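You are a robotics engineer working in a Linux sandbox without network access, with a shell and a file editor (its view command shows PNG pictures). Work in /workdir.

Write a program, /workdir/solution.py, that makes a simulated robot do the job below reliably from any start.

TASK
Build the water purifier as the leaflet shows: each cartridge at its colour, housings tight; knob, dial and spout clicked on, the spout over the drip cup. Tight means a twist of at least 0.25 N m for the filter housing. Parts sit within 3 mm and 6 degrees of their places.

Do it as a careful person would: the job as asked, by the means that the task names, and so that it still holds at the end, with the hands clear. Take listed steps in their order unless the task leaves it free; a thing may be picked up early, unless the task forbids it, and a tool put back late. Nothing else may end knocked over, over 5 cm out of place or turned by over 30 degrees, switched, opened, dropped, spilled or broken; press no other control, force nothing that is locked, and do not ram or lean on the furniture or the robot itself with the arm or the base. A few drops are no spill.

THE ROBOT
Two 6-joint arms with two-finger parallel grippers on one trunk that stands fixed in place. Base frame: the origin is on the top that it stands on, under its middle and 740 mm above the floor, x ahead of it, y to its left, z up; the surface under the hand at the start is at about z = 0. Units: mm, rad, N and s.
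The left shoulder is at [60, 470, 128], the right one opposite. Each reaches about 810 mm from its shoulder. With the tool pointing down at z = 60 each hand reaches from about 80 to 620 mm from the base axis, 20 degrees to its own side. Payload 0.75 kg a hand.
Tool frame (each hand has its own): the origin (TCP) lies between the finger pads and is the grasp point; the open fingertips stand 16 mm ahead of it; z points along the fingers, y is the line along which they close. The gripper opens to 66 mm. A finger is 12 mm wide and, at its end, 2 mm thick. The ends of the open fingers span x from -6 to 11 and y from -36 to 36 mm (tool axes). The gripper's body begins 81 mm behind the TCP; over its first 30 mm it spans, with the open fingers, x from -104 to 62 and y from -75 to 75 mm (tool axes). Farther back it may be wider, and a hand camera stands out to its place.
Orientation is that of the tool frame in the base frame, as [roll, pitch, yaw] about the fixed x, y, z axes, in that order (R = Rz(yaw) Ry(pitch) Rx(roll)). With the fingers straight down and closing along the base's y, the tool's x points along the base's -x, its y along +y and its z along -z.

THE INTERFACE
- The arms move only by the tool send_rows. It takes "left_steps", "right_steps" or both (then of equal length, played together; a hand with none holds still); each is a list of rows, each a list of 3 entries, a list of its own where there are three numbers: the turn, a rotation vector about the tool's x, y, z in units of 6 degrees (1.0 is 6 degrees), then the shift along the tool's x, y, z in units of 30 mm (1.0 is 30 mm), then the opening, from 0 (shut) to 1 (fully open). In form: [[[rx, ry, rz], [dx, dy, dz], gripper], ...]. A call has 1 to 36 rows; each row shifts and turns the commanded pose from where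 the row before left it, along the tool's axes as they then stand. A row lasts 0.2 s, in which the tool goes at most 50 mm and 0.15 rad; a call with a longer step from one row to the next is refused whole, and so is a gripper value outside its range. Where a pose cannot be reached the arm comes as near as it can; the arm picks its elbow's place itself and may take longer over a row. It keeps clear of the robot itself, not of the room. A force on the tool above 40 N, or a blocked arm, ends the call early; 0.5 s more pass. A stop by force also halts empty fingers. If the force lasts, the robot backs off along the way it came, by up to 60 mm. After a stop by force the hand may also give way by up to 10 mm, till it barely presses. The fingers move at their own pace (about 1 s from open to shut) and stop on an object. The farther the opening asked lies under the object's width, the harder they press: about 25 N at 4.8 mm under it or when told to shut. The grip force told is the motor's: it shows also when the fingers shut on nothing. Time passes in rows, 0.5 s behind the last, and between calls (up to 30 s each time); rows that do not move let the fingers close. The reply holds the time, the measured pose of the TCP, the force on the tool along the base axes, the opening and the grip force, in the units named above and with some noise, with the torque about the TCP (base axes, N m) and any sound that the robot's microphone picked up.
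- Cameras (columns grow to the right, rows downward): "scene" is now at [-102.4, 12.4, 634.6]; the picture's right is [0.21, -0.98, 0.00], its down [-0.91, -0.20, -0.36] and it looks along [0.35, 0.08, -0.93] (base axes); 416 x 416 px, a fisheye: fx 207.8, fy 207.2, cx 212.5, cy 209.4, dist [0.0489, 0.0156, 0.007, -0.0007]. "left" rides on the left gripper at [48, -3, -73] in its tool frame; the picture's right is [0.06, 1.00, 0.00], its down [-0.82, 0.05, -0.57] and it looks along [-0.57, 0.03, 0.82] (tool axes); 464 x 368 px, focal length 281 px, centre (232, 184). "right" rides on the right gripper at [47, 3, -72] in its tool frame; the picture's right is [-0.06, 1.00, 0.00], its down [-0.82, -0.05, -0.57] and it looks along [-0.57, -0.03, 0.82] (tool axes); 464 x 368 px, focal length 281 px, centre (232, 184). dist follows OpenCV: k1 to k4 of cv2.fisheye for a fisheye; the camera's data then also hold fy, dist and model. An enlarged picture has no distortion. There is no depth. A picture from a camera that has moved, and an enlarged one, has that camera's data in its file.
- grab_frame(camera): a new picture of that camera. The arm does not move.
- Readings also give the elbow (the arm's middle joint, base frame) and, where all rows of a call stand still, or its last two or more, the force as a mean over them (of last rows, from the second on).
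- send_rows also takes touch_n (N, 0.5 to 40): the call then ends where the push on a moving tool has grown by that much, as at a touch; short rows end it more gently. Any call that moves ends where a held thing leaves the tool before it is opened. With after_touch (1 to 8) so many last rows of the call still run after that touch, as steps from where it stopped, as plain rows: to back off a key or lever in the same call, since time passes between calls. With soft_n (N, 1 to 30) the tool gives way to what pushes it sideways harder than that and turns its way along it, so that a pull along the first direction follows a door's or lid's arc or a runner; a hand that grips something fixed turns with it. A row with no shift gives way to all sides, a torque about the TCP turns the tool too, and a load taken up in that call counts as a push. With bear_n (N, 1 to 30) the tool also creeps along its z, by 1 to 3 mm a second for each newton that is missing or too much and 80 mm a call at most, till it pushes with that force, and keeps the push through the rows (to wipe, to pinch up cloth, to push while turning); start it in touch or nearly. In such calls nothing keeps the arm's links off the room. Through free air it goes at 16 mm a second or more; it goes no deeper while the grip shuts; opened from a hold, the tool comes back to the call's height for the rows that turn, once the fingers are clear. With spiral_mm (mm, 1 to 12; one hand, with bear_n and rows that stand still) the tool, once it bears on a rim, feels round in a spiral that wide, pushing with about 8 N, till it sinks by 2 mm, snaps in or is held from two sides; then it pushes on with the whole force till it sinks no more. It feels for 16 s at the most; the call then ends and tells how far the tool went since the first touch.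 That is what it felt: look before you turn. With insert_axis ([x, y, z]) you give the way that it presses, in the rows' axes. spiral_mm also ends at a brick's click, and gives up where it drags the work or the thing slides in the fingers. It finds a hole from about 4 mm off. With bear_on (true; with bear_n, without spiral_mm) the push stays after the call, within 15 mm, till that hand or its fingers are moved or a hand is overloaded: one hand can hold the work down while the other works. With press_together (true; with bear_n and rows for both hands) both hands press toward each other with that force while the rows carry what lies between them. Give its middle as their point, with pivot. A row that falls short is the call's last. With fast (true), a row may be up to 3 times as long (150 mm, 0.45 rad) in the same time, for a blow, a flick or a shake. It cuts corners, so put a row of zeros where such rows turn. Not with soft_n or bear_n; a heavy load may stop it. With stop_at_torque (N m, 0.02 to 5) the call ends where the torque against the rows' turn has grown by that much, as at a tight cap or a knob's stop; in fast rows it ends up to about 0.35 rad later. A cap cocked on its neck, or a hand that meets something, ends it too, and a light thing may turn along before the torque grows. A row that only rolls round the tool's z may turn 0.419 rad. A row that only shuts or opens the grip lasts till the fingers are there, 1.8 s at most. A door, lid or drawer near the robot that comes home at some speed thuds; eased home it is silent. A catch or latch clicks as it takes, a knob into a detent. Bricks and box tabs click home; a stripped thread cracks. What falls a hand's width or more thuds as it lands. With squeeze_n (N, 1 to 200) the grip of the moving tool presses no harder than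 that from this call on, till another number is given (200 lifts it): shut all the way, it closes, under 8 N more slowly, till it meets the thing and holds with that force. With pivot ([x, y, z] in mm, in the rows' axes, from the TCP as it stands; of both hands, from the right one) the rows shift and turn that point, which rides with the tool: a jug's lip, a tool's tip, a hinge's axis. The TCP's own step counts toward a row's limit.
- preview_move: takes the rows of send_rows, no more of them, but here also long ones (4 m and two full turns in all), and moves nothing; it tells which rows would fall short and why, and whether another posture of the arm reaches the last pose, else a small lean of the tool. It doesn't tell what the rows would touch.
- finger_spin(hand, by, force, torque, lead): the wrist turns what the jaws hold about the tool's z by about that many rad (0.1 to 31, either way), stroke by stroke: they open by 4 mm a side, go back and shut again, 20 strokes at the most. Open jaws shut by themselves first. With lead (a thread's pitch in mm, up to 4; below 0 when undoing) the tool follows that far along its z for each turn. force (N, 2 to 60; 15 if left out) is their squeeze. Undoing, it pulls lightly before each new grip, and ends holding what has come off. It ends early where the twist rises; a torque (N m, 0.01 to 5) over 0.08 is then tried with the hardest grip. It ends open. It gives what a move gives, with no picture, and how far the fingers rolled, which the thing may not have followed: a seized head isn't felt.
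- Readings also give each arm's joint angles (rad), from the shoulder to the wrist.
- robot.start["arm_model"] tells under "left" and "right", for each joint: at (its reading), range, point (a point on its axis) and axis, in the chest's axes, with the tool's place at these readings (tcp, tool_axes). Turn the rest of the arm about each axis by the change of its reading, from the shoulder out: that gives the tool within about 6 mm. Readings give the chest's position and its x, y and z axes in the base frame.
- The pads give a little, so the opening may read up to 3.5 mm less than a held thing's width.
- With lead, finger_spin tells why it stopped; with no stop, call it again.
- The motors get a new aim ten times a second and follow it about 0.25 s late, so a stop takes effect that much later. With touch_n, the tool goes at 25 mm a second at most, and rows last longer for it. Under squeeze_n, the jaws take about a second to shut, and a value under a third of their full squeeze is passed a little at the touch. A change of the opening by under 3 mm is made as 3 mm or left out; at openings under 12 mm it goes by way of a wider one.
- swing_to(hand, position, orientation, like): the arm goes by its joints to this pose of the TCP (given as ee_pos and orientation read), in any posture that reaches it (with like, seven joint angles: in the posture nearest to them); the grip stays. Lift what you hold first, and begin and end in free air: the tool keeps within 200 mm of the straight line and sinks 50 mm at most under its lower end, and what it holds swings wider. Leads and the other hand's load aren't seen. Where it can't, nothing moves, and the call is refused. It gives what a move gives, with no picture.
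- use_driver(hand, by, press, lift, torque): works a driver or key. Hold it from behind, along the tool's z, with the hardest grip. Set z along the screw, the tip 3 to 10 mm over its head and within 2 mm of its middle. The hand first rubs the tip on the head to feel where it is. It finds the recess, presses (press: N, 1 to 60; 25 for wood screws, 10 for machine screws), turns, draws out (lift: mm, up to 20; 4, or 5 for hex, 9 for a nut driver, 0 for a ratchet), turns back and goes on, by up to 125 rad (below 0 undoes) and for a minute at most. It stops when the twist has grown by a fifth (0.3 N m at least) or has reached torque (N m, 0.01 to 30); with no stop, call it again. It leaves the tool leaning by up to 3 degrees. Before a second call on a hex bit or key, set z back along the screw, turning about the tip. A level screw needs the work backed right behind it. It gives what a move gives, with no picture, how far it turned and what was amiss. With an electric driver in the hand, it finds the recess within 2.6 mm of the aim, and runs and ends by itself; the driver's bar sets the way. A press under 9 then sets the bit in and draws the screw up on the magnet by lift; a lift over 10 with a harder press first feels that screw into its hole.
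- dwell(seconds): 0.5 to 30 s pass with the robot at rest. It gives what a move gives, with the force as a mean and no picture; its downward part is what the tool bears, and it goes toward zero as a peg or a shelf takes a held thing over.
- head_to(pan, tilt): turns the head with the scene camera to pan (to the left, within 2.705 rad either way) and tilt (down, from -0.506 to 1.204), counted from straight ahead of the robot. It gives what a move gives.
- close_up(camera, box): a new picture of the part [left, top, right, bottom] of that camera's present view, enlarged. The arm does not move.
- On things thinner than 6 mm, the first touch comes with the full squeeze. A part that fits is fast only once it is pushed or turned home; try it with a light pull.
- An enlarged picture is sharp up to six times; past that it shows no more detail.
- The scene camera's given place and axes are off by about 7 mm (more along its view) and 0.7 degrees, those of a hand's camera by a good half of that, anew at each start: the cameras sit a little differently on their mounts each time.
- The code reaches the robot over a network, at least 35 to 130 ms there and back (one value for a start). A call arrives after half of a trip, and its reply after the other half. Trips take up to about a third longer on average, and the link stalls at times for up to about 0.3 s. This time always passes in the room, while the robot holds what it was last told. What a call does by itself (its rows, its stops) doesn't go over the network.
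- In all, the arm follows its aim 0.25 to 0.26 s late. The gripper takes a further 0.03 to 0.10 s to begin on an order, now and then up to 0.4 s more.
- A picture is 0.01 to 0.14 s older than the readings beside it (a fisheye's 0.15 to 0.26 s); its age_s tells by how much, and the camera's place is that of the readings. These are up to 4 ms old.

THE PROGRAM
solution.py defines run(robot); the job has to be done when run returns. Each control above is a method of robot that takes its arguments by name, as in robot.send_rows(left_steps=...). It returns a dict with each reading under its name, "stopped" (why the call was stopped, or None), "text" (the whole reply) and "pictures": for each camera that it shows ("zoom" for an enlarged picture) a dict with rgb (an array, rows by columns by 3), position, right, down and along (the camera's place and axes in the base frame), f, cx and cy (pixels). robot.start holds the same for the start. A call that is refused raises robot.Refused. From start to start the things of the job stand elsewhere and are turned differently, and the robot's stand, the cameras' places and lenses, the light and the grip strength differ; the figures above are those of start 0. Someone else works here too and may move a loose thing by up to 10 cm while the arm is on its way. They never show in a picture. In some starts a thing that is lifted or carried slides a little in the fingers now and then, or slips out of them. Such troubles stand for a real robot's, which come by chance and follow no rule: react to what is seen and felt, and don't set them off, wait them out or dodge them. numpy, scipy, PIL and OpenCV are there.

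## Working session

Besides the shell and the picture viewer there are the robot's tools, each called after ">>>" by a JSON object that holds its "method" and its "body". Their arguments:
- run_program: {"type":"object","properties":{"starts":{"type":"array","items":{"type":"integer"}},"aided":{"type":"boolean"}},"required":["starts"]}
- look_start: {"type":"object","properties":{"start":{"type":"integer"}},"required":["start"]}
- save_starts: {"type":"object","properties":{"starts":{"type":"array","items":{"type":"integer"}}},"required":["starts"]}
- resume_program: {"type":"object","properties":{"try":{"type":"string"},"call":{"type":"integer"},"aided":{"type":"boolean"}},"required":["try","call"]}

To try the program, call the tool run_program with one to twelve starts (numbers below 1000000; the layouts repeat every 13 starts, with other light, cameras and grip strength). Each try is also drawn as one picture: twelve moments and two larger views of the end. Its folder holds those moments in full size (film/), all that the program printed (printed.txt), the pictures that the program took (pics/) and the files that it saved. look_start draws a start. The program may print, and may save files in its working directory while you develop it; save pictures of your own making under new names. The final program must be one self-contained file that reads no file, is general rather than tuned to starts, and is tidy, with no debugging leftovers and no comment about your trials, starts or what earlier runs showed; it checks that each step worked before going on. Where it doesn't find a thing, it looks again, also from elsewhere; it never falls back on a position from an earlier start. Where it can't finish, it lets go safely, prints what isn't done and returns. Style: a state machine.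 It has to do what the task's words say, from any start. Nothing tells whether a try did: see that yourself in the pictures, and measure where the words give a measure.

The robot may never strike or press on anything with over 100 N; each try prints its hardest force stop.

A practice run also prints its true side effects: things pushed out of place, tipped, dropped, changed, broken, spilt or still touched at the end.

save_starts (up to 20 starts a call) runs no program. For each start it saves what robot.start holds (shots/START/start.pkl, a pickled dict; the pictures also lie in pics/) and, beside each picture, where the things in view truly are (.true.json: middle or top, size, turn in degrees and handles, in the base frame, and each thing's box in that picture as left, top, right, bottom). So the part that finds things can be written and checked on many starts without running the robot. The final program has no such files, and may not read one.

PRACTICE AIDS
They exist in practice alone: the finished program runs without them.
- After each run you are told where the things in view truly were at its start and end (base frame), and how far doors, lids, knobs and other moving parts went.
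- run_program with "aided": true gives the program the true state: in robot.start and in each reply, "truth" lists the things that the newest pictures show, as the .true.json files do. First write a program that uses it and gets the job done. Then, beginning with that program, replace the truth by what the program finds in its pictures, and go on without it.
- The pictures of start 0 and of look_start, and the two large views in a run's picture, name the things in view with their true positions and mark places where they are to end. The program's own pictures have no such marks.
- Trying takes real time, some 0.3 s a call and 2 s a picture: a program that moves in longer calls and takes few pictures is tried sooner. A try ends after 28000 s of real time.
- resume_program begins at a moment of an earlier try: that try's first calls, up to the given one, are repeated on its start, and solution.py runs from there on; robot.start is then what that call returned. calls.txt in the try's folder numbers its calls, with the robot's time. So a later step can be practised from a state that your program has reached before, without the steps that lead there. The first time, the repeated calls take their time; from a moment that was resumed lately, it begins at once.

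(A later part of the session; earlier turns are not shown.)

```bash
cd /workdir; cat dev/src/10_geometry.py dev/src/20_shapes.py
```

```text
"""Builds the three-stage water purifier of the leaflet.

The program finds the parts with the head camera, calibrates both arms on the
purifier's base, and then runs a state machine over the leaflet's steps. Each
part is looked at again by the hand before it is taken, measured in the
fingers, brought over its place, felt home and checked.

Units are mm, rad and N. A pose is a 4 x 4 matrix in the robot's base frame.
"""
from dataclasses import dataclass, field
from functools import cache

import cv2
import numpy as np
from scipy.optimize import least_squares
from scipy.spatial.transform import Rotation

# ---------------------------------------------------------------- geometry

X_AXIS, Y_AXIS, UP = np.eye(3)
DEG = np.pi / 180


def unit(v):
    return v / np.maximum(np.linalg.norm(v, axis=-1, keepdims=True), 1e-9)


def wrap(angle):
    return (angle + np.pi) % (2 * np.pi) - np.pi


def angle_between(a, b):
    return np.arccos(np.clip(np.sum(unit(a) * unit(b), axis=-1), -1, 1))


def turn(axis, angle):
    """Rotation matrices about coordinate axis 0, 1 or 2."""
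    angle = np.asarray(angle, float)
    i, j = (axis + 1) % 3, (axis + 2) % 3
    m = np.zeros(angle.shape + (3, 3))
    m[..., axis, axis] = 1
    m[..., i, i] = m[..., j, j] = np.cos(angle)
    m[..., j, i] = np.sin(angle)
    m[..., i, j] = -m[..., j, i]
    return m


def rotation(vector):
    return Rotation.from_rotvec(vector).as_matrix()


def rotation_vector(matrix):
    return Rotation.from_matrix(matrix).as_rotvec()


def swing(a, b):
    """The smallest rotation that takes direction a to direction b."""
    return rotation(unit(np.cross(a, b)) * angle_between(a, b))


def pose_of(axes=np.eye(3), place=(0, 0, 0)):
    axes, place = np.asarray(axes, float), np.asarray(place, float)
    pose = np.zeros(np.broadcast_shapes(axes.shape[:-2], place.shape[:-1]) + (4, 4))
    pose[..., :3, :3], pose[..., :3, 3], pose[..., 3, 3] = axes, place, 1
    return pose


def inverse(pose):
    axes = np.swapaxes(pose[..., :3, :3], -1, -2)
    return pose_of(axes, -(axes @ pose[..., :3, 3:])[..., 0])


def carry(pose, points):
    """Points of a pose's own frame in the outer frame."""
    return np.asarray(points, float) @ pose[:3, :3].T + pose[:3, 3]


def shifted(pose, by):
    return pose_of(pose[..., :3, :3], pose[..., :3, 3] + by)


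def nudged(pose, step):
    """The pose turned about its own origin by step[:3] and shifted by step[3:], in outer axes."""
    step = np.asarray(step, float)
    return pose_of(rotation(step[..., :3]) @ pose[:3, :3], pose[:3, 3] + step[..., 3:])


def step_between(a, b):
    """The step that nudges pose a onto pose b."""
    return np.r_[rotation_vector(b[:3, :3] @ a[:3, :3].T), b[:3, 3] - a[:3, 3]]


def heading(pose):
    return np.arctan2(pose[1, 0], pose[0, 0])


def grid(*axes):
    return np.stack(np.meshgrid(*axes, indexing="ij"), -1).reshape(-1, len(axes))


def span(half, step):
    count = int(half / step)
    return np.arange(-count, count + 1) * step


@dataclass
class Solid:
    """A cylinder (radius, half height) or a box (three half sizes) about a pose."""
    pose: np.ndarray
    half: tuple

    def placed(self, pose):
        return Solid(pose @ self.pose, self.half)

    def distance(self, points):
        p = np.abs((points - self.pose[:3, 3]) @ self.pose[:3, :3])
        if len(self.half) == 2:
            p = np.stack([np.hypot(p[..., 0], p[..., 1]), p[..., 2]], -1)
        d = p - self.half
        return np.linalg.norm(np.maximum(d, 0), axis=-1) + np.minimum(d.max(-1), 0)

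    def hides(self, points, eye, margin):
        """Whether the lines of sight from the eye to the points pass through the solid."""
        back = inverse(self.pose)
        p = carry(back, points)
        d = carry(back, eye) - p
        d[np.abs(d) < 1e-9] = 1e-9
        half = np.add(self.half, margin)
        flat = slice(2, 3) if len(half) == 2 else slice(0, 3)
        limit = half[-1:] if len(half) == 2 else half
        a, b = (-limit - p[:, flat]) / d[:, flat], (limit - p[:, flat]) / d[:, flat]
        enter, leave = np.minimum(a, b).max(1), np.maximum(a, b).min(1)
        if len(half) == 2:
            dd = (d[:, :2] ** 2).sum(1)
            middle = -(p[:, :2] * d[:, :2]).sum(1) / dd
            chord = middle ** 2 - ((p[:, :2] ** 2).sum(1) - half[0] ** 2) / dd
            root = np.sqrt(np.maximum(chord, 0))
            enter, leave = np.maximum(enter, middle - root), np.minimum(leave, middle + root)
        return np.maximum(enter, 0) < np.minimum(leave, 1)


def cylinder(radius, low, high, at=(0, 0)):
    return Solid(pose_of(place=(*at, (low + high) / 2)), (radius, (high - low) / 2))


def box(low, high):
    return Solid(pose_of(place=np.add(low, high) / 2), tuple(np.subtract(high, low) / 2))


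def rod(start, end, radius):
    along = np.subtract(end, start)
    return Solid(pose_of(swing(UP, along), np.add(start, end) / 2), (radius, np.linalg.norm(along) / 2))


# ------------------------------------------------------------------ shapes
# A shape tells the edges that an eye sees of it, as rows of
# (x, y, z, direction along the edge, direction out of the edge's dark side, weight, kind).

ANY_EDGE, DARK_INSIDE, DARK_LINE = 0, 1, 2


def edge_rows(points, along, out=0.0, weight=1.0, kind=ANY_EDGE):
    rows = np.zeros((len(points), 11))
    rows[:, :3], rows[:, 3:6], rows[:, 6:9], rows[:, 9], rows[:, 10] = points, along, out, weight, kind
    return rows


def line_edge(start, end, pitch, **looks):
    along = np.subtract(end, start)
    count = max(2, int(np.linalg.norm(along) / pitch))
    share = (np.arange(count)[:, None] + 0.5) / count
    return edge_rows(np.add(start, share * along), unit(along), **looks)


def sides(half):
    """Of a rectangle's sides: the outward and the lengthwise direction, the distance and the half length."""
    return [(sign * out, along, reach, length) for sign in (-1, 1)
            for out, along, reach, length in ((X_AXIS, Y_AXIS, *half), (Y_AXIS, X_AXIS, *half[::-1]))]


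class Lathe:
    """A turned shape. Its profile (radius, height, how plainly that corner shows) runs
    outward along the bottom, up the outside and inward over the top."""
    round = True

    def __init__(self, profile, kind=ANY_EDGE, pitch=2.5):
        self.profile = np.array(profile, float)
        self.kind, self.pitch = kind, pitch
        corners = self.profile[:, :2]
        self.radius, self.height = corners.max(0)
        run = np.roll(corners, -1, 0) - corners
        self.normals = unit(np.stack([run[:, 1], -run[:, 0]], 1))
        self.solids = [cylinder(self.radius, 0, self.height)]
        section = np.zeros((int(self.height * 8) + 16, int(self.radius * 8) + 16), np.uint8)
        cv2.fillPoly(section, [np.round(corners * 8 + (0, 8)).astype(np.int32)], 1)
        self.section = cv2.erode(section, np.ones((5, 5), np.uint8))

    def hidden(self, points, eye):
        steps = np.geomspace(0.7, 2 * self.radius + self.height, 28)[:, None, None]
        p = points + steps * unit(eye - points)
        row = np.clip(p[..., 2] * 8 + 8.5, 0, self.section.shape[0] - 1).astype(int)
        column = np.clip(np.hypot(p[..., 0], p[..., 1]) * 8 + 0.5, 0, self.section.shape[1] - 1).astype(int)
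        return self.section[row, column].any(0)

    def edges(self, eye):
        rows = []
        away, bearing = np.hypot(eye[0], eye[1]), np.arctan2(eye[1], eye[0])
        for i, (r, z, plain) in enumerate(self.profile):
            before, after = self.normals[i - 1], self.normals[i]
            if r > 0 and plain >= 0:
                a = np.linspace(0, 2 * np.pi, max(12, int(2 * np.pi * r / self.pitch)), endpoint=False)
                out = np.stack([np.cos(a), np.sin(a), 0 * a], 1)
                sight = np.stack([out @ eye - r, np.full(len(a), eye[2] - z)], 1)
                faces = (sight @ before > 0).astype(int) + (sight @ after > 0)
                convex = before[0] * after[1] - before[1] * after[0] > 0
                outline = (faces == 1) & convex
                weight = np.where(outline, 1.0, plain * (faces == 2))
                outer = outline & (r >= self.radius - 2)
                circle = edge_rows(r * out + z * UP, np.cross(UP, out), out, weight, self.kind * outer)
                rows.append(circle[weight > 0])
            r2, z2 = self.profile[(i + 1) % len(self.profile), :2]
            if after[0] > 0.9 and z2 - z > self.pitch:
                reach = (r - after[1] * (eye[2] - z) / after[0]) / max(away, 1e-6)
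                for side in (-1, 1) if abs(reach) < 1 else ():
                    a = bearing + side * np.arccos(reach)
                    out = np.array([np.cos(a), np.sin(a), 0])
                    rows.append(line_edge(r * out + z * UP, r2 * out + z2 * UP, self.pitch, out=out,
                                          kind=self.kind * (r >= self.radius - 2)))
        rows = np.concatenate(rows)
        return rows[~self.hidden(rows[:, :3], eye)]


DECK = 26.0
HEAD = Lathe([(0, 0, 0), (22.6, 0, 0), (23.5, 14.7, 0), (7.3, 14.7, 0), (7.3, 27.8, 0.2), (5.3, 30, 0.3), (0, 30, 0)],
             DARK_INSIDE)
POST = Lathe([(0, 0, 0), (9, 0, 0), (9, 2, 0), (4, 2, 0), (4, 11.8, 0.2), (0, 11.8, 0)], DARK_INSIDE, 1.5)
STUB = Lathe([(0, 0, 0), (8.7, 0, 0), (8.7, 10.3, 0.2), (6, 10.3, 0), (6, 25, 0.2), (0, 25, 0)], DARK_INSIDE, 1.5)
SEAT = Lathe([(27.7, 0, -1), (30, 0, -1), (30, 5, 0.3), (28, 5, 0.3)], pitch=5)


class PurifierBase:
    """The base: x runs along it toward the spout, y toward the heads, and z = 0 is the table."""
    round = False
    half = (162.0, 75.0)
    heads = [np.array([x, 35.0, DECK]) for x in (-115.0, -31.0, 53.0)]
    labels = [np.array([x, -8.0, DECK]) for x in (-115.0, -31.0, 53.0)]
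    dial_post = np.array([-115.0, -43.0, DECK])
    knob_post = np.array([49.0, -43.0, DECK])
    stub = np.array([127.0, 35.0, DECK])
    seat = np.array([122.0, -34.0, DECK])

    def __init__(self):
        self.features = [(HEAD, at) for at in self.heads] + [
            (POST, self.dial_post), (POST, self.knob_post), (STUB, self.stub), (SEAT, self.seat)]
        self.bosses = [cylinder(23.4, DECK, DECK + 15, at[:2]) for at in self.heads]
        self.bosses += [cylinder(7.3, DECK, DECK + 30, at[:2]) for at in self.heads]
        self.bosses += [cylinder(8, DECK, DECK + 25, self.stub[:2])]
        self.bosses += [cylinder(4.5, DECK, DECK + 12, at[:2]) for at in (self.dial_post, self.knob_post)]
        self.solids = [box((-162, -75, 0), (162, 75, DECK)), cylinder(30, 0, DECK + 5, self.seat[:2])] + self.bosses

    def edges(self, eye):
        rows = []
        for i, middle in enumerate(self.labels):
            half, kind = ((32.3, 7.35), DARK_LINE) if i == 0 else ((32.8, 7.85), DARK_INSIDE)
            for out, along, reach, length in sides(half):
                at = middle + out * reach
                rows.append(line_edge(at - along * (length - 1.5), at + along * (length - 1.5), 2.5,
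                                      out=out, kind=kind))
        for out, along, reach, length in sides((160.7, 74.4)):
            if eye @ out < reach - 5:
                at = out * reach + UP * (DECK - 1.8)
                rows.append(line_edge(at - along * (length - 10), at + along * (length - 10), 7,
                                      out=-out, weight=0.3, kind=DARK_INSIDE))
        rows = np.concatenate(rows)
        for boss in self.bosses:
            rows = rows[~boss.hides(rows[:, :3], eye, 1.0)]
        rows = [rows]
        for shape, at in self.features:
            rows.append(shape.edges(eye - at))
            rows[-1][:, :3] += at
        return np.concatenate(rows)


class Slab:
    """A square-edged block that lies on z = 0."""
    round = False

    def __init__(self, half_length, half_width, height, pitch=2.5):
        self.half, self.height, self.pitch = (half_length, half_width), height, pitch
        self.solids = [box((-half_length, -half_width, 0), (half_length, half_width, height))]

    def edges(self, eye):
        rows = []
        for out, along, reach, length in sides(self.half):
            ends = [out * reach + sign * along * length for sign in (-1, 1)]
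            facing = eye @ out > reach
            rows.append(line_edge(*(ends + UP * self.height), self.pitch, weight=0.5 if facing else 1.0))
            if facing:
                rows.append(line_edge(*ends, self.pitch, weight=0.5))
        return np.concatenate(rows)


class SwanNeck:
    """The spout: a socket about z, and a tube that rises from it, arches along x and points down again."""
    round = False

    def __init__(self, socket, tube, top, reach, bends, mouth):
        self.socket, self.tube, self.reach = socket, tube, reach
        self.height = top + tube
        arc = np.linspace(0, np.pi / 2, 9)
        corner = np.stack([1 - np.cos(arc), 0 * arc, np.sin(arc) - 1], 1)
        line = np.vstack([(0, 0, socket.height), corner * bends[0] + (0, 0, top),
                          corner[::-1] * (-bends[1], 0, bends[1]) + (reach, 0, top), (reach, 0, mouth)])
        run = np.r_[0, np.cumsum(np.linalg.norm(np.diff(line, axis=0), axis=1))]
        self.middle = np.stack([np.interp(np.linspace(0, run[-1], 90), run, c) for c in line.T], 1)
        self.solids = socket.solids + [rod(line[a], line[b], tube + 1) for a, b in
                                       ((0, 1), (1, 5), (5, 9), (9, 10), (10, 14), (14, 18), (18, 19))]

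    def edges(self, eye):
        along = unit(np.gradient(self.middle, axis=0))
        out = np.cross(along, unit(eye - self.middle))
        plain = np.linalg.norm(out, axis=1) > 0.3
        rows = [edge_rows(self.middle + side * self.tube * unit(out), along)[plain] for side in (-1, 1)]
        rows = np.concatenate(rows + [self.socket.edges(eye)])
        sight = unit(eye - rows[:, :3])[:, None]
        gap = self.middle - rows[:, None, :3]
        ahead = (gap * sight).sum(-1)
        behind_tube = (ahead > 2) & ((gap ** 2).sum(-1) - ahead ** 2 < (self.tube - 0.6) ** 2)
        return rows[~behind_tube.any(1)]


class About:
    """A shape whose frame is shifted to another of its points."""
    round = False

    def __init__(self, shape, point):
        self.shape, self.point = shape, point

    def edges(self, eye):
        rows = self.shape.edges(eye + self.point)
        rows[:, :3] -= self.point
        return rows


class Fingers:
    """Both fingers at an opening, in the tool's frame."""
    round = False
    tip_near, tip_far = np.array([8.4, 0.25, 16.0]), np.array([-2.05, 0.2, 16.0])
    outer_near, inner_far = np.array([13.4, 12.5, -10.0]), np.array([-15.2, 3.9, -20.0])

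    def __init__(self, opening):
        self.opening = opening

    def corners(self, points, side):
        return (np.array(points, float) + Y_AXIS * self.opening / 2) * (1, side, 1)

    def edges(self, eye):
        rows = []
        for side in (-1, 1):
            a, b, c, d = self.corners([self.outer_near, self.tip_near, self.tip_far, self.inner_far], side)
            inward = -side * Y_AXIS
            rows += [line_edge(a, b + 0.1 * (a - b), 1.0, out=X_AXIS, kind=DARK_INSIDE),
                     line_edge(b + 0.1 * (c - b), c + 0.1 * (b - c), 0.7, out=inward, kind=DARK_INSIDE),
                     line_edge(c + 0.05 * (d - c), d, 1.3, out=inward, kind=DARK_INSIDE)]
        return np.concatenate(rows)

    def hulls(self):
        root = [(24, 2, -42), (24, 23, -42), (-24, 2, -42), (-24, 23, -42), (26, 3, -52), (26, 24, -52),
                (-26, 3, -52), (-26, 24, -52)]
        tip = [self.tip_near, self.tip_far, self.tip_near + 1.5 * Y_AXIS, self.outer_near, self.inner_far]
        return [self.corners(root + tip, side) for side in (-1, 1)]


RING = Lathe([(24.8, 0, 0), (28.7, 0, 0), (29.5, 0.8, 0), (29.5, 4.2, 0), (28.7, 5, 0), (24.8, 5, 0), (24, 4.2, 0),
              (24, 0.8, 0)], DARK_INSIDE)
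CARTRIDGE = Lathe([(7.6, 0, 0.5), (19.3, 0, 0), (19.9, 1, 0), (19.8, 94.7, 0.7), (7.6, 94.7, 1)])
HOUSING = Lathe([(24.1, 0, 0.7), (29.5, 0, 0.7), (29.5, 14.2, 0.7), (27.2, 14.2, 0.3), (26.8, 110, 0.2), (25, 113, 0),
                 (0, 113, 0), (0, 110, 0), (24.1, 110, -1)])
DIAL = Lathe([(0, 0, 0), (19.7, 0, 0), (19.7, 12.4, 0.3), (18.5, 14, 0.3), (0, 14, 0)], pitch=2)
KNOB = Lathe([(0, 0, 0), (14.6, 0, 0), (14.6, 18.3, 0.3), (13.5, 20, 0.3), (0, 20, 0)], pitch=1.7)
CUP = Lathe([(0, 0, 0), (26, 0, 0), (27, 1, 0), (27, 22, 1), (24.1, 22, 1), (24.1, 17, 0.3), (20.9, 17, 0.5),
             (20.9, 5, 0.3), (0, 5, 0)])
GRILLE = Lathe([(0, 0, 0), (22, 0, 0), (23.5, 1.5, 0), (23.5, 9, 0.7), (0, 9, 0)])
COLLAR = Lathe([(9.5, 0, 0), (18, 0, 0), (18, 8, 0.5), (16, 10, 0.5), (9.5, 10, 1)], pitch=1.7)
SOCKET = Lathe([(0, 0, 0), (11, 0, 0), (11, 29, 0.5), (10.4, 30.2, 0.5), (5, 30.2, -1), (0, 30.2, 0)], pitch=2)
SPOUT = SwanNeck(SOCKET, tube=4.85, top=120.0, reach=68.0, bends=(37.0, 21.0), mouth=74.0)
PEG_BLOCK = Slab(32, 28, 11)
SPOUT_ON_PEG = pose_of(turn(1, 3.5 * DEG), (-13.5, 0, 12))
BASE = PurifierBase()


# ------------------------------------------------------------------- parts

@dataclass(frozen=True, eq=False)
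class Kind:
    """A kind of part: how it is held and how it goes on."""
    shape: object
    width: float    # between the fingers
    hold: float     # height over its foot at which the pads meet its axis
    past: float     # how far the fingertips reach beyond that point
    squeeze: float
    rest: float     # height of its foot over the deck when it is home
    entry: float    # how far above that it first meets what it goes on
    push: float     # the force that takes it home


SEAL = Kind(RING, width=59, hold=1.0, past=0, squeeze=3, rest=0, entry=15, push=0)
FILTER = Kind(CARTRIDGE, width=40, hold=80, past=8, squeeze=200, rest=14.7, entry=15.5, push=15)
BOWL = Kind(HOUSING, width=54, hold=95, past=8, squeeze=200, rest=14, entry=97, push=5)
MONTH_DIAL = Kind(DIAL, width=39.5, hold=3.0, past=0, squeeze=200, rest=2, entry=10, push=25)
FLOW_KNOB = Kind(KNOB, width=29.5, hold=6.0, past=0, squeeze=200, rest=2, entry=10, push=25)
DRIP_CUP = Kind(CUP, width=54, hold=9.0, past=0, squeeze=15, rest=0, entry=5, push=0)
DRIP_GRILLE = Kind(GRILLE, width=47, hold=4.5, past=0, squeeze=15, rest=17, entry=5, push=0)
SPOUT_COLLAR = Kind(COLLAR, width=36, hold=2.0, past=0, squeeze=15, rest=0, entry=25, push=0)
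SWAN_NECK = Kind(SPOUT, width=10, hold=70, past=8, squeeze=200, rest=10.3, entry=15, push=25)


@dataclass(eq=False)
class Part:
    name: str
    kind: Kind
    seat: np.ndarray         # where it belongs, in the frame of the purifier's base
    pose: np.ndarray = None  # where it is, if that is known
    home: bool = False
    tries: int = 0

    @property
    def solids(self):
        return [solid.placed(self.pose) for solid in self.kind.shape.solids]

    @property
    def middle(self):
        return carry(self.pose, UP * self.kind.shape.height / 2)


def leaflet_steps():
    """The parts in the leaflet's order."""
    steps = [(f"sealing ring {i + 1}", SEAL, at) for i, at in enumerate(BASE.heads)]
    steps += [(f"{name} cartridge", FILTER, at) for name, at in zip(("sediment", "carbon", "membrane"), BASE.heads)]
    steps += [(f"filter housing {i + 1}", BOWL, BASE.heads[i]) for i in (1, 0, 2)]
    steps += [("month dial", MONTH_DIAL, BASE.dial_post), ("flow knob", FLOW_KNOB, BASE.knob_post),
              ("drip cup", DRIP_CUP, BASE.seat), ("drip grille", DRIP_GRILLE, BASE.seat),
              ("spout collar", SPOUT_COLLAR, BASE.stub), ("spout", SWAN_NECK, BASE.stub)]
    to_cup = BASE.seat - BASE.stub
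    axes = turn(2, (np.arctan2(to_cup[1], to_cup[0]) - np.pi / 2) / 2)
    return [Part(name, kind, pose_of(axes, at + UP * kind.rest)) for name, kind, at in steps]
```

```bash
cd /workdir; cat dev/src/30_vision.py dev/src/40_arm.py
```

```text
# ------------------------------------------------------------------ vision

def look_up(image, pixels):
    """Bilinear samples of an image at pixel positions of any shape."""
    flat = (pixels.reshape(-1, 2) - 0.5).astype(np.float32)
    padded = np.resize(flat, (-(-len(flat) // 1024), 1024, 2)) if len(flat) else np.zeros((1, 1, 2), np.float32)
    values = cv2.remap(image, padded, None, cv2.INTER_LINEAR, borderMode=cv2.BORDER_CONSTANT)
    return values.reshape((-1,) + image.shape[2:])[:len(flat)].reshape(pixels.shape[:-1] + image.shape[2:])


def blurred(image, sigma):
    return cv2.GaussianBlur(image, (0, 0), sigma)


class View:
    """A pinhole picture, the pose of its camera and a mask of the pixels that show the room."""

    def __init__(self, rgb, f, centre, pose, free=None):
        self.rgb = np.asarray(rgb, np.float32)
        self.f, self.centre, self.pose = f, np.array(centre, float), pose
        self.free = np.ones(self.rgb.shape[:2], np.float32) if free is None else free
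        self.free[:3], self.free[-3:], self.free[:, :3], self.free[:, -3:] = 0, 0, 0, 0
        self.cache = {}

    @property
    def eye(self):
        return self.pose[:3, 3]

    def project(self, points):
        c = (points - self.eye) @ self.pose[:3, :3]
        depth = np.maximum(c[..., 2], 1.0)
        return self.centre + self.f * c[..., :2] / depth[..., None], depth

    def rays(self, pixels):
        flat = (pixels - self.centre) / self.f
        return np.concatenate([flat, np.ones_like(flat[..., :1])], -1) @ self.pose[:3, :3].T

    def shows(self, points):
        return look_up(self.free, self.project(points)[0]) > 0.99

    def cover(self, points, margin):
        """Masks the outline of the points out."""
        pixels = np.clip(self.project(points)[0], -2e4, 2e4)
        hull = cv2.convexHull(pixels.astype(np.int32))
        cv2.fillConvexPoly(self.free, hull, 0)
        cv2.polylines(self.free, [hull], True, 0, 2 * int(margin) + 1)
        self.cache = {}

    def slopes(self, sigma):
        """Per pixel: the colour gradient's energy, its doubled direction (two values),
        the brightness gradient (two values), the brightness, and the energy of mere grain."""
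        if sigma not in self.cache:
            soft = blurred(self.rgb, sigma)
            gx, gy = (cv2.Sobel(soft, -1, 1 - i, i, scale=1 / 8) for i in (0, 1))
            xx, yy, xy = (gx * gx).mean(2), (gy * gy).mean(2), (gx * gy).mean(2)
            grain = 5 * np.percentile((xx + yy)[self.free > 0][::7], 35) + (0.35 / sigma) ** 2
            self.cache[sigma] = (np.dstack([xx + yy, xx - yy, 2 * xy]) * self.free[..., None],
                                 np.dstack([gx.mean(2), gy.mean(2), soft.mean(2)]), grain)
        return self.cache[sigma]

    def directions(self, sigma):
        """Per pixel, whatever the contrast: the edge's doubled and its signed direction."""
        if (sigma, 0) not in self.cache:
            energy, bright, grain = self.slopes(sigma)
            scale = energy[..., :1] + grain
            self.cache[sigma, 0] = np.dstack([energy[..., 1:] / scale,
                                              bright[..., :2] / np.sqrt(scale) * self.free[..., None]])
        return self.cache[sigma, 0]


def in_picture(view, poses, edges):
    """Pixels, depths and unit normals (out of the dark side) of a shape's edges at one or more poses."""
    relative = inverse(view.pose) @ poses
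    axes = np.swapaxes(relative[..., :3, :3], -1, -2).astype(np.float32)
    points = edges[:, :3].astype(np.float32) @ axes + relative[..., None, :3, 3].astype(np.float32)
    depth = np.maximum(points[..., 2:], 1.0)
    flat = points[..., :2] / depth
    along, out = (edges[:, i:i + 3].astype(np.float32) @ axes for i in (3, 6))
    along, out = along[..., :2] - flat * along[..., 2:], out[..., :2] - flat * out[..., 2:]
    normal = unit(np.stack([along[..., 1], -along[..., 0]], -1))
    normal *= np.where((normal * out).sum(-1, keepdims=True) < 0, -1, 1)
    return view.centre + view.f * flat, depth[..., 0], normal


def doubled(normal):
    return np.stack([normal[..., 0] ** 2 - normal[..., 1] ** 2, 2 * normal[..., 0] * normal[..., 1]], -1)


def agreement(view, shape, poses, sigma, count):
    """How well the picture's edges run along the shape's, for many poses at once (at most 1)."""
    poses = poses.copy()
    eyes = np.einsum("nji,nj->ni", poses[:, :3, :3], view.eye - poses[:, :3, 3])
    if shape.round:
        poses[:, :3, :3] = poses[:, :3, :3] @ turn(2, np.arctan2(eyes[:, 1], eyes[:, 0]))
        eyes = np.stack([np.hypot(eyes[:, 0], eyes[:, 1]), 0 * eyes[:, 0], eyes[:, 2]], 1)
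    keys = np.round(unit(eyes) * 5).astype(int) @ (1, 16, 256)
    scores = np.zeros(len(poses))
    for key in np.unique(keys):
        members = np.flatnonzero(keys == key)
        edges = shape.edges(eyes[members].mean(0))
        edges = edges[edges[:, 10] != DARK_LINE]
        shares = np.cumsum(edges[:, 9]) / edges[:, 9].sum()
        edges = edges[np.searchsorted(shares, (np.arange(count) + 0.5) / count)]
        for some in np.array_split(members, 1 + len(members) * count // 200000):
            pixels, _, normal = in_picture(view, poses[some], edges)
            found = look_up(view.directions(sigma), pixels)
            score = (found[..., :2] * doubled(normal)).sum(-1)
            wrong_way = (edges[:, 10] == DARK_INSIDE) & ((found[..., 2:] * normal).sum(-1) < 0)
            scores[some] = np.where(wrong_way, 0, np.maximum(score, -0.2)).mean(1)
    return scores


def best_poses(view, shape, poses, sigma, wanted, apart):
    """The few poses out of many that agree best with the picture, each unlike the better ones."""
    if len(poses) > 3000:
        rough = agreement(view, shape, poses, sigma, 20)
        poses = poses[np.argsort(-rough)[:max(3000, len(poses) // 25)]]
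    if not len(poses):
        return []
    poses = poses[np.argsort(-agreement(view, shape, poses, sigma, 100))]
    marks = poses[:, :3, 3:] + poses[:, :3, :3] @ np.diag([0.0 if shape.round else 60.0, 0.0, 60.0])
    chosen, left = [], np.ones(len(poses), bool)
    while left.any() and len(chosen) < wanted:
        i = np.argmax(left)
        chosen.append(poses[i])
        left &= np.linalg.norm(marks - marks[i], axis=1).max(1) > apart
    return chosen


@dataclass
class Fit:
    """A shape's pose, the share of its visible edges that were found there, the share of its
    edges that is visible, and the information matrix of a step from that pose."""
    pose: np.ndarray
    found: float = 0.0
    visible: float = 0.0
    information: np.ndarray = field(default_factory=lambda: np.zeros((6, 6)))


def edge_candidates(view, edges, pixels, normal, reach):
    """For each edge point: the offsets (px) along its normal of the best few edges, and their strengths."""
    energy, bright, grain = view.slopes(1.0)
    step = 0.5 if reach < 8 else 1.0
    offsets = span(reach + 1, step)
    line = pixels[:, None] + offsets[:, None] * normal[:, None]
    found, shade = look_up(energy, line), look_up(bright, line)
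    aligned = (found[..., 1:] * doubled(normal)[:, None]).sum(-1)
    height = np.sqrt(np.maximum(found[..., 0] + aligned, 0) / 2)
    strength = np.maximum(aligned, 0) / (found[..., 0] + grain)
    rising = (shade[..., :2] * normal[:, None]).sum(-1) > 0
    strength[(edges[:, 10:] == DARK_INSIDE) & ~rising] = 0
    thin = edges[:, 10] == DARK_LINE
    height[thin] = -shade[thin, :, 2]
    k = int(2 / step)
    dip = np.roll(shade[thin, :, 2], k, 1) + np.roll(shade[thin, :, 2], -k, 1) - 2 * shade[thin, :, 2]
    strength[thin] = np.maximum(dip, 0) ** 2 / (dip ** 2 + 16 * grain)
    before, here, after = height[:, :-2], height[:, 1:-1], height[:, 2:]
    places = offsets[1:-1] + step * 0.5 * (after - before) / np.maximum(2 * here - before - after, 1e-6)
    strength = (strength[:, 1:-1] * ((here > before) & (here >= after))) ** 2
    contrast = np.where(thin[:, None], 1.0, here) * (strength > 0)
    strength *= (contrast / np.maximum(contrast.max(1, keepdims=True), 1e-6)) ** 0.3
    best = np.argsort(-strength, 1)[:, :5]
    strength = np.take_along_axis(strength, best, 1)
    return np.take_along_axis(places, best, 1) * (strength > 0), strength


def fit_shape(views, shape, pose, spread, reach, blockers=(), expected=None, axes=np.eye(3)):
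    """Moves a shape till its edges lie on those of the pictures.

    spread: how far it may turn (three angles) and shift (three lengths) from the expected pose,
    about and along the given axes. reach: how far off its edges may be at first, in mm."""
    expected = pose if expected is None else expected
    both = np.kron(np.eye(2), axes)
    prior = both @ np.diag(1 / np.square(spread)) @ both.T
    result = Fit(pose)
    for reach in [reach * 0.55 ** i for i in range(int(np.log(max(reach, 0.6) / 0.6) / 0.6) + 1)] + [0.0]:
        measured, total = [], 0.0
        for view in views:
            edges = shape.edges(carry(inverse(pose), view.eye))
            total += edges[:, 9].sum()
            edges = edges[view.shows(carry(pose, edges[:, :3]))]
            for solid in blockers:
                edges = edges[~solid.hides(carry(pose, edges[:, :3]), view.eye, 1.5)]
            if len(edges) < 6:
                continue
            pixels, depth, normal = in_picture(view, pose, edges)
            scale = view.f / np.median(depth)
            width = np.clip(reach * scale / 2, max(0.8, 0.15 * scale), 25)
            places, strength = edge_candidates(view, edges, pixels, normal, 2.5 * width)
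            measured.append((view, edges, pixels, normal, places, strength, width, np.hypot(1.0, 0.2 * scale)))
        if not measured:
            return Fit(pose)
        for _ in range(4):
            information, pull, found, visible = np.zeros((6, 6)), np.zeros(6), 0.0, 0.0
            for view, edges, pixels, normal, places, strength, width, noise in measured:
                points = carry(pose, edges[:, :3])
                now, depth = view.project(points)
                misses = places - ((now - pixels) * normal).sum(1, keepdims=True)
                belief = strength * np.exp(-0.5 * (misses / width) ** 2)
                sure = belief.sum(1) / (belief.sum(1) + 0.15)
                miss = (belief * misses).sum(1) / (belief.sum(1) + 1e-9)
                lean = -((now - view.centre) * normal).sum(1, keepdims=True)
                slope = np.hstack([normal * view.f, lean]) / depth[:, None] @ view.pose[:3, :3].T
                jacobian = np.hstack([np.cross(points - pose[:3, 3], slope), slope])
                weighted = jacobian.T * (edges[:, 9] * sure / max(noise, width / 2) ** 2)
                information += weighted @ jacobian
                pull += weighted @ miss
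                found += edges[:, 9] @ np.minimum(belief.max(1) / 0.5, 1)
                visible += edges[:, 9].sum()
            pose = nudged(pose, np.linalg.solve(information + prior, pull + prior @ step_between(pose, expected)))
        result = Fit(pose, found / visible, visible / total, information)
    return result


# -------------------------------------------------------------------- arms

UPPER_ARM, ELBOW_BEND = np.hypot(300, 59.55), np.arctan2(59.55, 300)
FOREARM, HAND = 300.0, 199.7
FULL_OPENING = 66.0
WAIST_LIMIT = 1.34  # farther inward the shoulder meets the trunk
TOOL_IN_LINK = np.array([[0.0, 0, 1], [0, 1, 0], [-1, 0, 0]])
POINTING_DOWN = np.diag([-1.0, 1, -1])
PINCH = np.array([3.0, 0.0, 16.0])  # the middle between the fingertips, in the tool's frame


class Trouble(Exception):
    """A step did not work; the state machine decides what to try next."""


def tool_axes(bearing, lean):
    """Fingers level with each other, pointing down and leaning toward the bearing."""
    return turn(2, bearing) @ turn(1, -np.asarray(lean, float)) @ POINTING_DOWN


def hand_points(opening):
    """Points on the hand's surface in the tool's frame; the fingers come first."""
    fingers = []
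    for z, back, front, inner, outer in ((16, -2, 8.5, 0, 2), (6, -6, 11, 0.5, 6.5), (-6, -10, 14, 1, 11),
                                         (-20, -15, 18, 2, 16), (-34, -21, 22, 3, 21), (-48, -26, 27, 3, 24),
                                         (-64, -22, 22, 3, 24)):
        fingers += [(x, side * (opening / 2 + y), z) for side in (-1, 1) for x in (back, (back + front) / 2, front)
                    for y in (inner, outer)]
    bar = grid((-21, 1, 23), np.linspace(-75, 75, 9), (-72, -102))
    camera = grid((26, 42, 62), (-9, 9), (-71, -92))
    block = [(x, y, z) for x, z in ((-36, -80), (-62, -103), (-78, -96), (-95, -89), (-113, -118), (-72, -137))
             for y in (-22, 0, 22)]
    wrist = [(33 * np.cos(a), 33 * np.sin(a), z) for z in (-125, -160, -195, -225) for a in np.arange(6) * 60 * DEG]
    return np.concatenate([fingers, bar, camera, block, wrist])


class Arm:
    """One arm with its camera. Joints and poses are the true ones unless named as read or aimed."""

    def __init__(self, rig, side):
        self.rig, self.side = rig, side
        start = rig.reading
        model = start["arm_model"][side]
        self.sign = np.sign(model["axis"][0][2])
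        self.shoulder = self.told_shoulder = np.add(model["point"][1], start["chest position"])
        self.limits = np.delete(model["range"], 2, 0)
        self.limits[0] = np.clip(self.limits[0], -2.0, WAIST_LIMIT)
        self.offsets = np.zeros(6)
        picture = start["pictures"][side]
        self.told_mount = inverse(self.read_pose) @ camera_pose(picture)
        self.mount = self.told_mount
        self.focal = picture["f"]
        self.size = np.array(picture["rgb"].shape[1::-1])
        self.jaw = 1.0
        self.aim = self.read_joints
        self.aim_known = False
        self.bias, self.play, self.way = np.zeros((3, 6))

    # kinematics

    def links(self, q):
        """The elbow, the wrist and the tool's pose."""
        q = np.moveaxis(np.asarray(q, float), -1, 0)
        waist = turn(2, self.sign * q[0])
        elbow = self.shoulder + (waist @ turn(1, q[1] + ELBOW_BEND))[..., 2] * UPPER_ARM
        forearm = waist @ turn(1, q[1] + q[2] - np.pi / 2)
        wrist = elbow + forearm[..., 0] * FOREARM
        hand = forearm @ turn(0, self.sign * q[3]) @ turn(1, q[4]) @ turn(0, self.sign * q[5])
        return elbow, wrist, pose_of(hand @ TOOL_IN_LINK, wrist + hand[..., 0] * HAND)

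    def forward(self, q):
        return self.links(q)[2]

    def told(self, q):
        """The tool's pose as the robot reckons it from read joints."""
        return shifted(self.forward(q), self.told_shoulder - self.shoulder)

    def solve(self, pose):
        """Joints for tool poses, and how much room (rad) they leave to every limit; below 0: out of reach."""
        d = pose[..., :3, 3] - pose[..., :3, 2] * HAND - self.shoulder
        reach = np.linalg.norm(d, axis=-1)
        waist = np.arctan2(d[..., 1], d[..., 0])
        raised = np.arccos(np.clip((UPPER_ARM ** 2 + reach ** 2 - FOREARM ** 2) / (2 * UPPER_ARM * reach), -1, 1))
        bent = np.arccos(np.clip((reach ** 2 - UPPER_ARM ** 2 - FOREARM ** 2) / (2 * UPPER_ARM * FOREARM), -1, 1))
        shoulder = np.arctan2(np.hypot(d[..., 0], d[..., 1]), d[..., 2]) - raised - ELBOW_BEND
        elbow = bent + ELBOW_BEND
        forearm = turn(2, waist) @ turn(1, shoulder + elbow - np.pi / 2)
        m = np.swapaxes(forearm, -1, -2) @ pose[..., :3, :3] @ TOOL_IN_LINK.T
        q = np.stack([self.sign * waist, shoulder, elbow, self.sign * np.arctan2(m[..., 1, 0], -m[..., 2, 0]),
                      np.arccos(np.clip(m[..., 0, 0], -1, 1)), self.sign * np.arctan2(m[..., 0, 1], m[..., 0, 2])], -1)
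        read = q - self.offsets
        room = np.minimum(read - self.limits[:, 0], self.limits[:, 1] - read).min(-1) - 0.04
        return q, np.min([room, bent - 0.2, q[..., 4] - 0.3, 2.0 - np.abs(q[..., 3])], 0)

    def joint_step(self, q, pose, target):
        """The small change of joints that moves the tool from the pose to the target."""
        scale = np.array([150, 150, 150, 1, 1, 1])
        here = self.forward(q)
        slopes = np.stack([step_between(here, t) for t in self.forward(q + 1e-5 * np.eye(6))], 1) * 1e5
        slopes *= scale[:, None]
        return np.linalg.solve(slopes.T @ slopes + 100 * np.eye(6), slopes.T @ (step_between(pose, target) * scale))

    # readings

    def reads(self, name):
        return self.rig.reading[f"{self.side}_{name}"]

    @property
    def read_pose(self):
        return pose_of(Rotation.from_euler("xyz", self.reads("orientation")).as_matrix(), self.reads("ee_pos"))

    @property
    def read_joints(self):
        q = np.delete(self.reads("joint angles"), 2)
        return q + self.joint_step(q, self.told(q), self.read_pose)

    @property
    def joints(self):
        return self.read_joints + self.offsets

    @property
    def pose(self):
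        return self.forward(self.joints)

    @property
    def opening(self):
        return self.reads("grip_width")

    # motion

    def lag(self, q, way):
        """How far the aim must lead joints that move in the given ways, against weight and friction."""
        elbow, wrist, _ = self.links(q)
        lever = np.linalg.norm(wrist[..., :2] - self.shoulder[:2], axis=-1)[..., None] / 1000
        sag = np.array([0, 2, -9, 0, -1, 0]) + lever * np.array([0, -42, 0, 0, 0, 0])
        friction = np.array([5, 5, 8, 4, 3, 4]) + lever * np.array([0, 14, 0, 0, 0, 0])
        return (sag + friction * way) / 1000 + self.bias + self.play * way

    def send(self, rows, **options):
        self.rig.take(self.rig.robot.send_rows(**{f"{self.side}_steps": rows}, **options))
        reply = self.rig.reading
        return reply["stopped"] or ("out of reach" if "out of reach" in reply["text"] else None)

    def lose_aim(self):
        self.way, self.bias = np.zeros(6), np.zeros(6)
        self.aim = self.read_joints + self.lag(self.read_joints, self.way)
        self.aim_known = False

    def renew_aim(self):
        """Sets the aim afresh, in free air, after a call that left it unknown."""
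        if not self.aim_known:
            self.lose_aim()
            aim = self.told(self.aim)
            try:
                self.rig.take(self.rig.robot.swing_to(
                    hand=self.side, position=aim[:3, 3].tolist(), like=np.insert(self.aim, 2, 0).tolist(),
                    orientation=Rotation.from_matrix(aim[:3, :3]).as_euler("xyz").tolist()))
                self.aim_known = True
            except self.rig.robot.Refused:
                pass

    def follow(self, path, learn=True, **options):
        """Plays a path of joints, one row each. Returns why it was stopped, or None."""
        last, aims = self.read_joints, [self.aim]
        for q in np.asarray(path) - self.offsets:
            moves = np.abs(q - last) > 4e-4
            self.way = np.where(moves, np.sign(q - last), self.way)
            aims.append(np.where(moves, q + self.lag(q, self.way), aims[-1]))
            last = np.where(moves, q, last)
        moved = np.abs(aims[-1] - self.aim) > 0
        rows = []
        poses = self.forward(aims)
        for before, after in zip(poses, poses[1:]):
            step = step_between(np.eye(4), inverse(before) @ after)
            parts = int(max(np.linalg.norm(step[:3]) / 0.145, np.linalg.norm(step[3:]) / 48)) + 1
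            for i in range(parts):
                shift = rotation(-step[:3] * i / parts) @ step[3:] / parts
                rows.append([(step[:3] / parts / (6 * DEG)).tolist(), (shift / 30).tolist(), self.jaw])
        for some in np.array_split(np.arange(len(rows)), -(-len(rows) // 36)):
            stopped = self.send([rows[i] for i in some], **options)
            if stopped:
                self.lose_aim()
                return stopped
        self.aim = aims[-1]
        if learn:
            miss = np.clip(last - self.read_joints, -0.01, 0.01) * moved
            self.bias += 0.45 * miss
            self.play = np.clip(self.play + 0.35 * miss * self.way, -0.006, 0.008)
        return None

    def line(self, target, speed):
        """Joints along the straight way to a tool pose, a row's travel apart."""
        start = self.pose
        step = step_between(start, target)
        count = int(max(np.linalg.norm(step[3:]) / (speed * 0.2), np.linalg.norm(step[:3]) / 0.08)) + 1
        path, room = self.solve(nudged(start, np.arange(1, count + 1)[:, None] / count * step))
        if room.min() < -0.17 or np.abs(np.diff([self.joints, *path], axis=0)).max() > 0.8:
            raise Trouble("a straight move leaves the arm's reach")
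        return path

    def glide(self, target, speed=80):
        stopped = self.follow(self.line(target, speed))
        if stopped:
            raise Trouble(f"the {self.side} arm was stopped: {stopped}")

    def settle(self, target, within=0.6, point=PINCH, tries=7):
        """Works against the joints' friction till a point of the tool is where the target has it."""
        for _ in range(tries + 1):
            pose, q = self.pose, self.joints
            miss = carry(target, point) - carry(pose, point)
            error = max(np.linalg.norm(miss * (1, 1, 0.6)), np.linalg.norm(step_between(pose, target)[:3]) * 50)
            if error < within or _ == tries:
                return error
            stopped = self.follow([q + self.joint_step(q, pose, target)])
            if stopped:
                raise Trouble(f"the {self.side} arm was stopped: {stopped}")

    def travel(self, corners):
        """Runs through a list of joints, easing in and out."""
        corners = np.array(corners)
        dense = np.concatenate([np.linspace(a, b, 25, endpoint=False) for a, b in zip(corners, corners[1:])]
                               + [corners[-1:]])
        poses = self.forward(dense)
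        shift = np.linalg.norm(np.diff(poses[:, :3, 3], axis=0), axis=1) / 42
        spin = Rotation.from_matrix(np.swapaxes(poses[:-1, :3, :3], 1, 2) @ poses[1:, :3, :3]).magnitude() / 0.13
        clock = np.r_[0, np.cumsum(np.max([shift, spin, np.abs(np.diff(dense, axis=0)).max(1) / 0.17], 0))]
        pace = np.ones(int(clock[-1]) + 3)
        pace[[0, -1]], pace[[1, -2]] = 0.3, np.minimum(pace[[1, -2]], 0.7)
        ticks = np.cumsum(pace) / pace.sum() * clock[-1]
        stopped = self.follow(np.stack([np.interp(ticks, clock, joint) for joint in dense.T], 1))
        if stopped:
            raise Trouble(f"the {self.side} arm was stopped: {stopped}")

    def set_jaw(self, opening, squeeze=200):
        self.jaw = float(np.clip(opening / FULL_OPENING, 0, 1))
        self.send([[[0, 0, 0], [0, 0, 0], self.jaw]], squeeze_n=squeeze)

    # pictures

    def look(self, around=None, zoom=1.0):
        """A picture of the hand camera with the fingers masked; enlarged around a point if asked."""
        pose = self.pose
        camera = pose @ self.mount
        if around is None or zoom <= 1:
            picture = self.rig.robot.grab_frame(camera=self.side)["pictures"][self.side]
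        else:
            c = carry(inverse(camera), around)
            half = self.size / 2 / zoom
            middle = np.clip(self.size / 2 + self.focal * c[:2] / max(c[2], 1), half, self.size - half)
            window = np.round(np.r_[middle - half, middle + half]).astype(int).tolist()
            picture = self.rig.robot.close_up(camera=self.side, box=window)["pictures"]["zoom"]
        view = View(picture["rgb"], picture["f"], (picture["cx"], picture["cy"]), camera)
        for hull in Fingers(self.opening).hulls():
            view.cover(carry(pose, hull), 3 + view.f / 140)
        return view


def camera_pose(picture):
    axes = np.stack([picture["right"], picture["down"], picture["along"]], 1)
    return pose_of(Rotation.from_matrix(axes).as_matrix(), picture["position"])


class Rig:
    """The robot and its newest readings."""

    def __init__(self, robot):
        self.robot = robot
        self.reading = dict(robot.start)
        self.arms = [Arm(self, side) for side in ("left", "right")]

    def take(self, reply):
        self.reading.update(reply)
```

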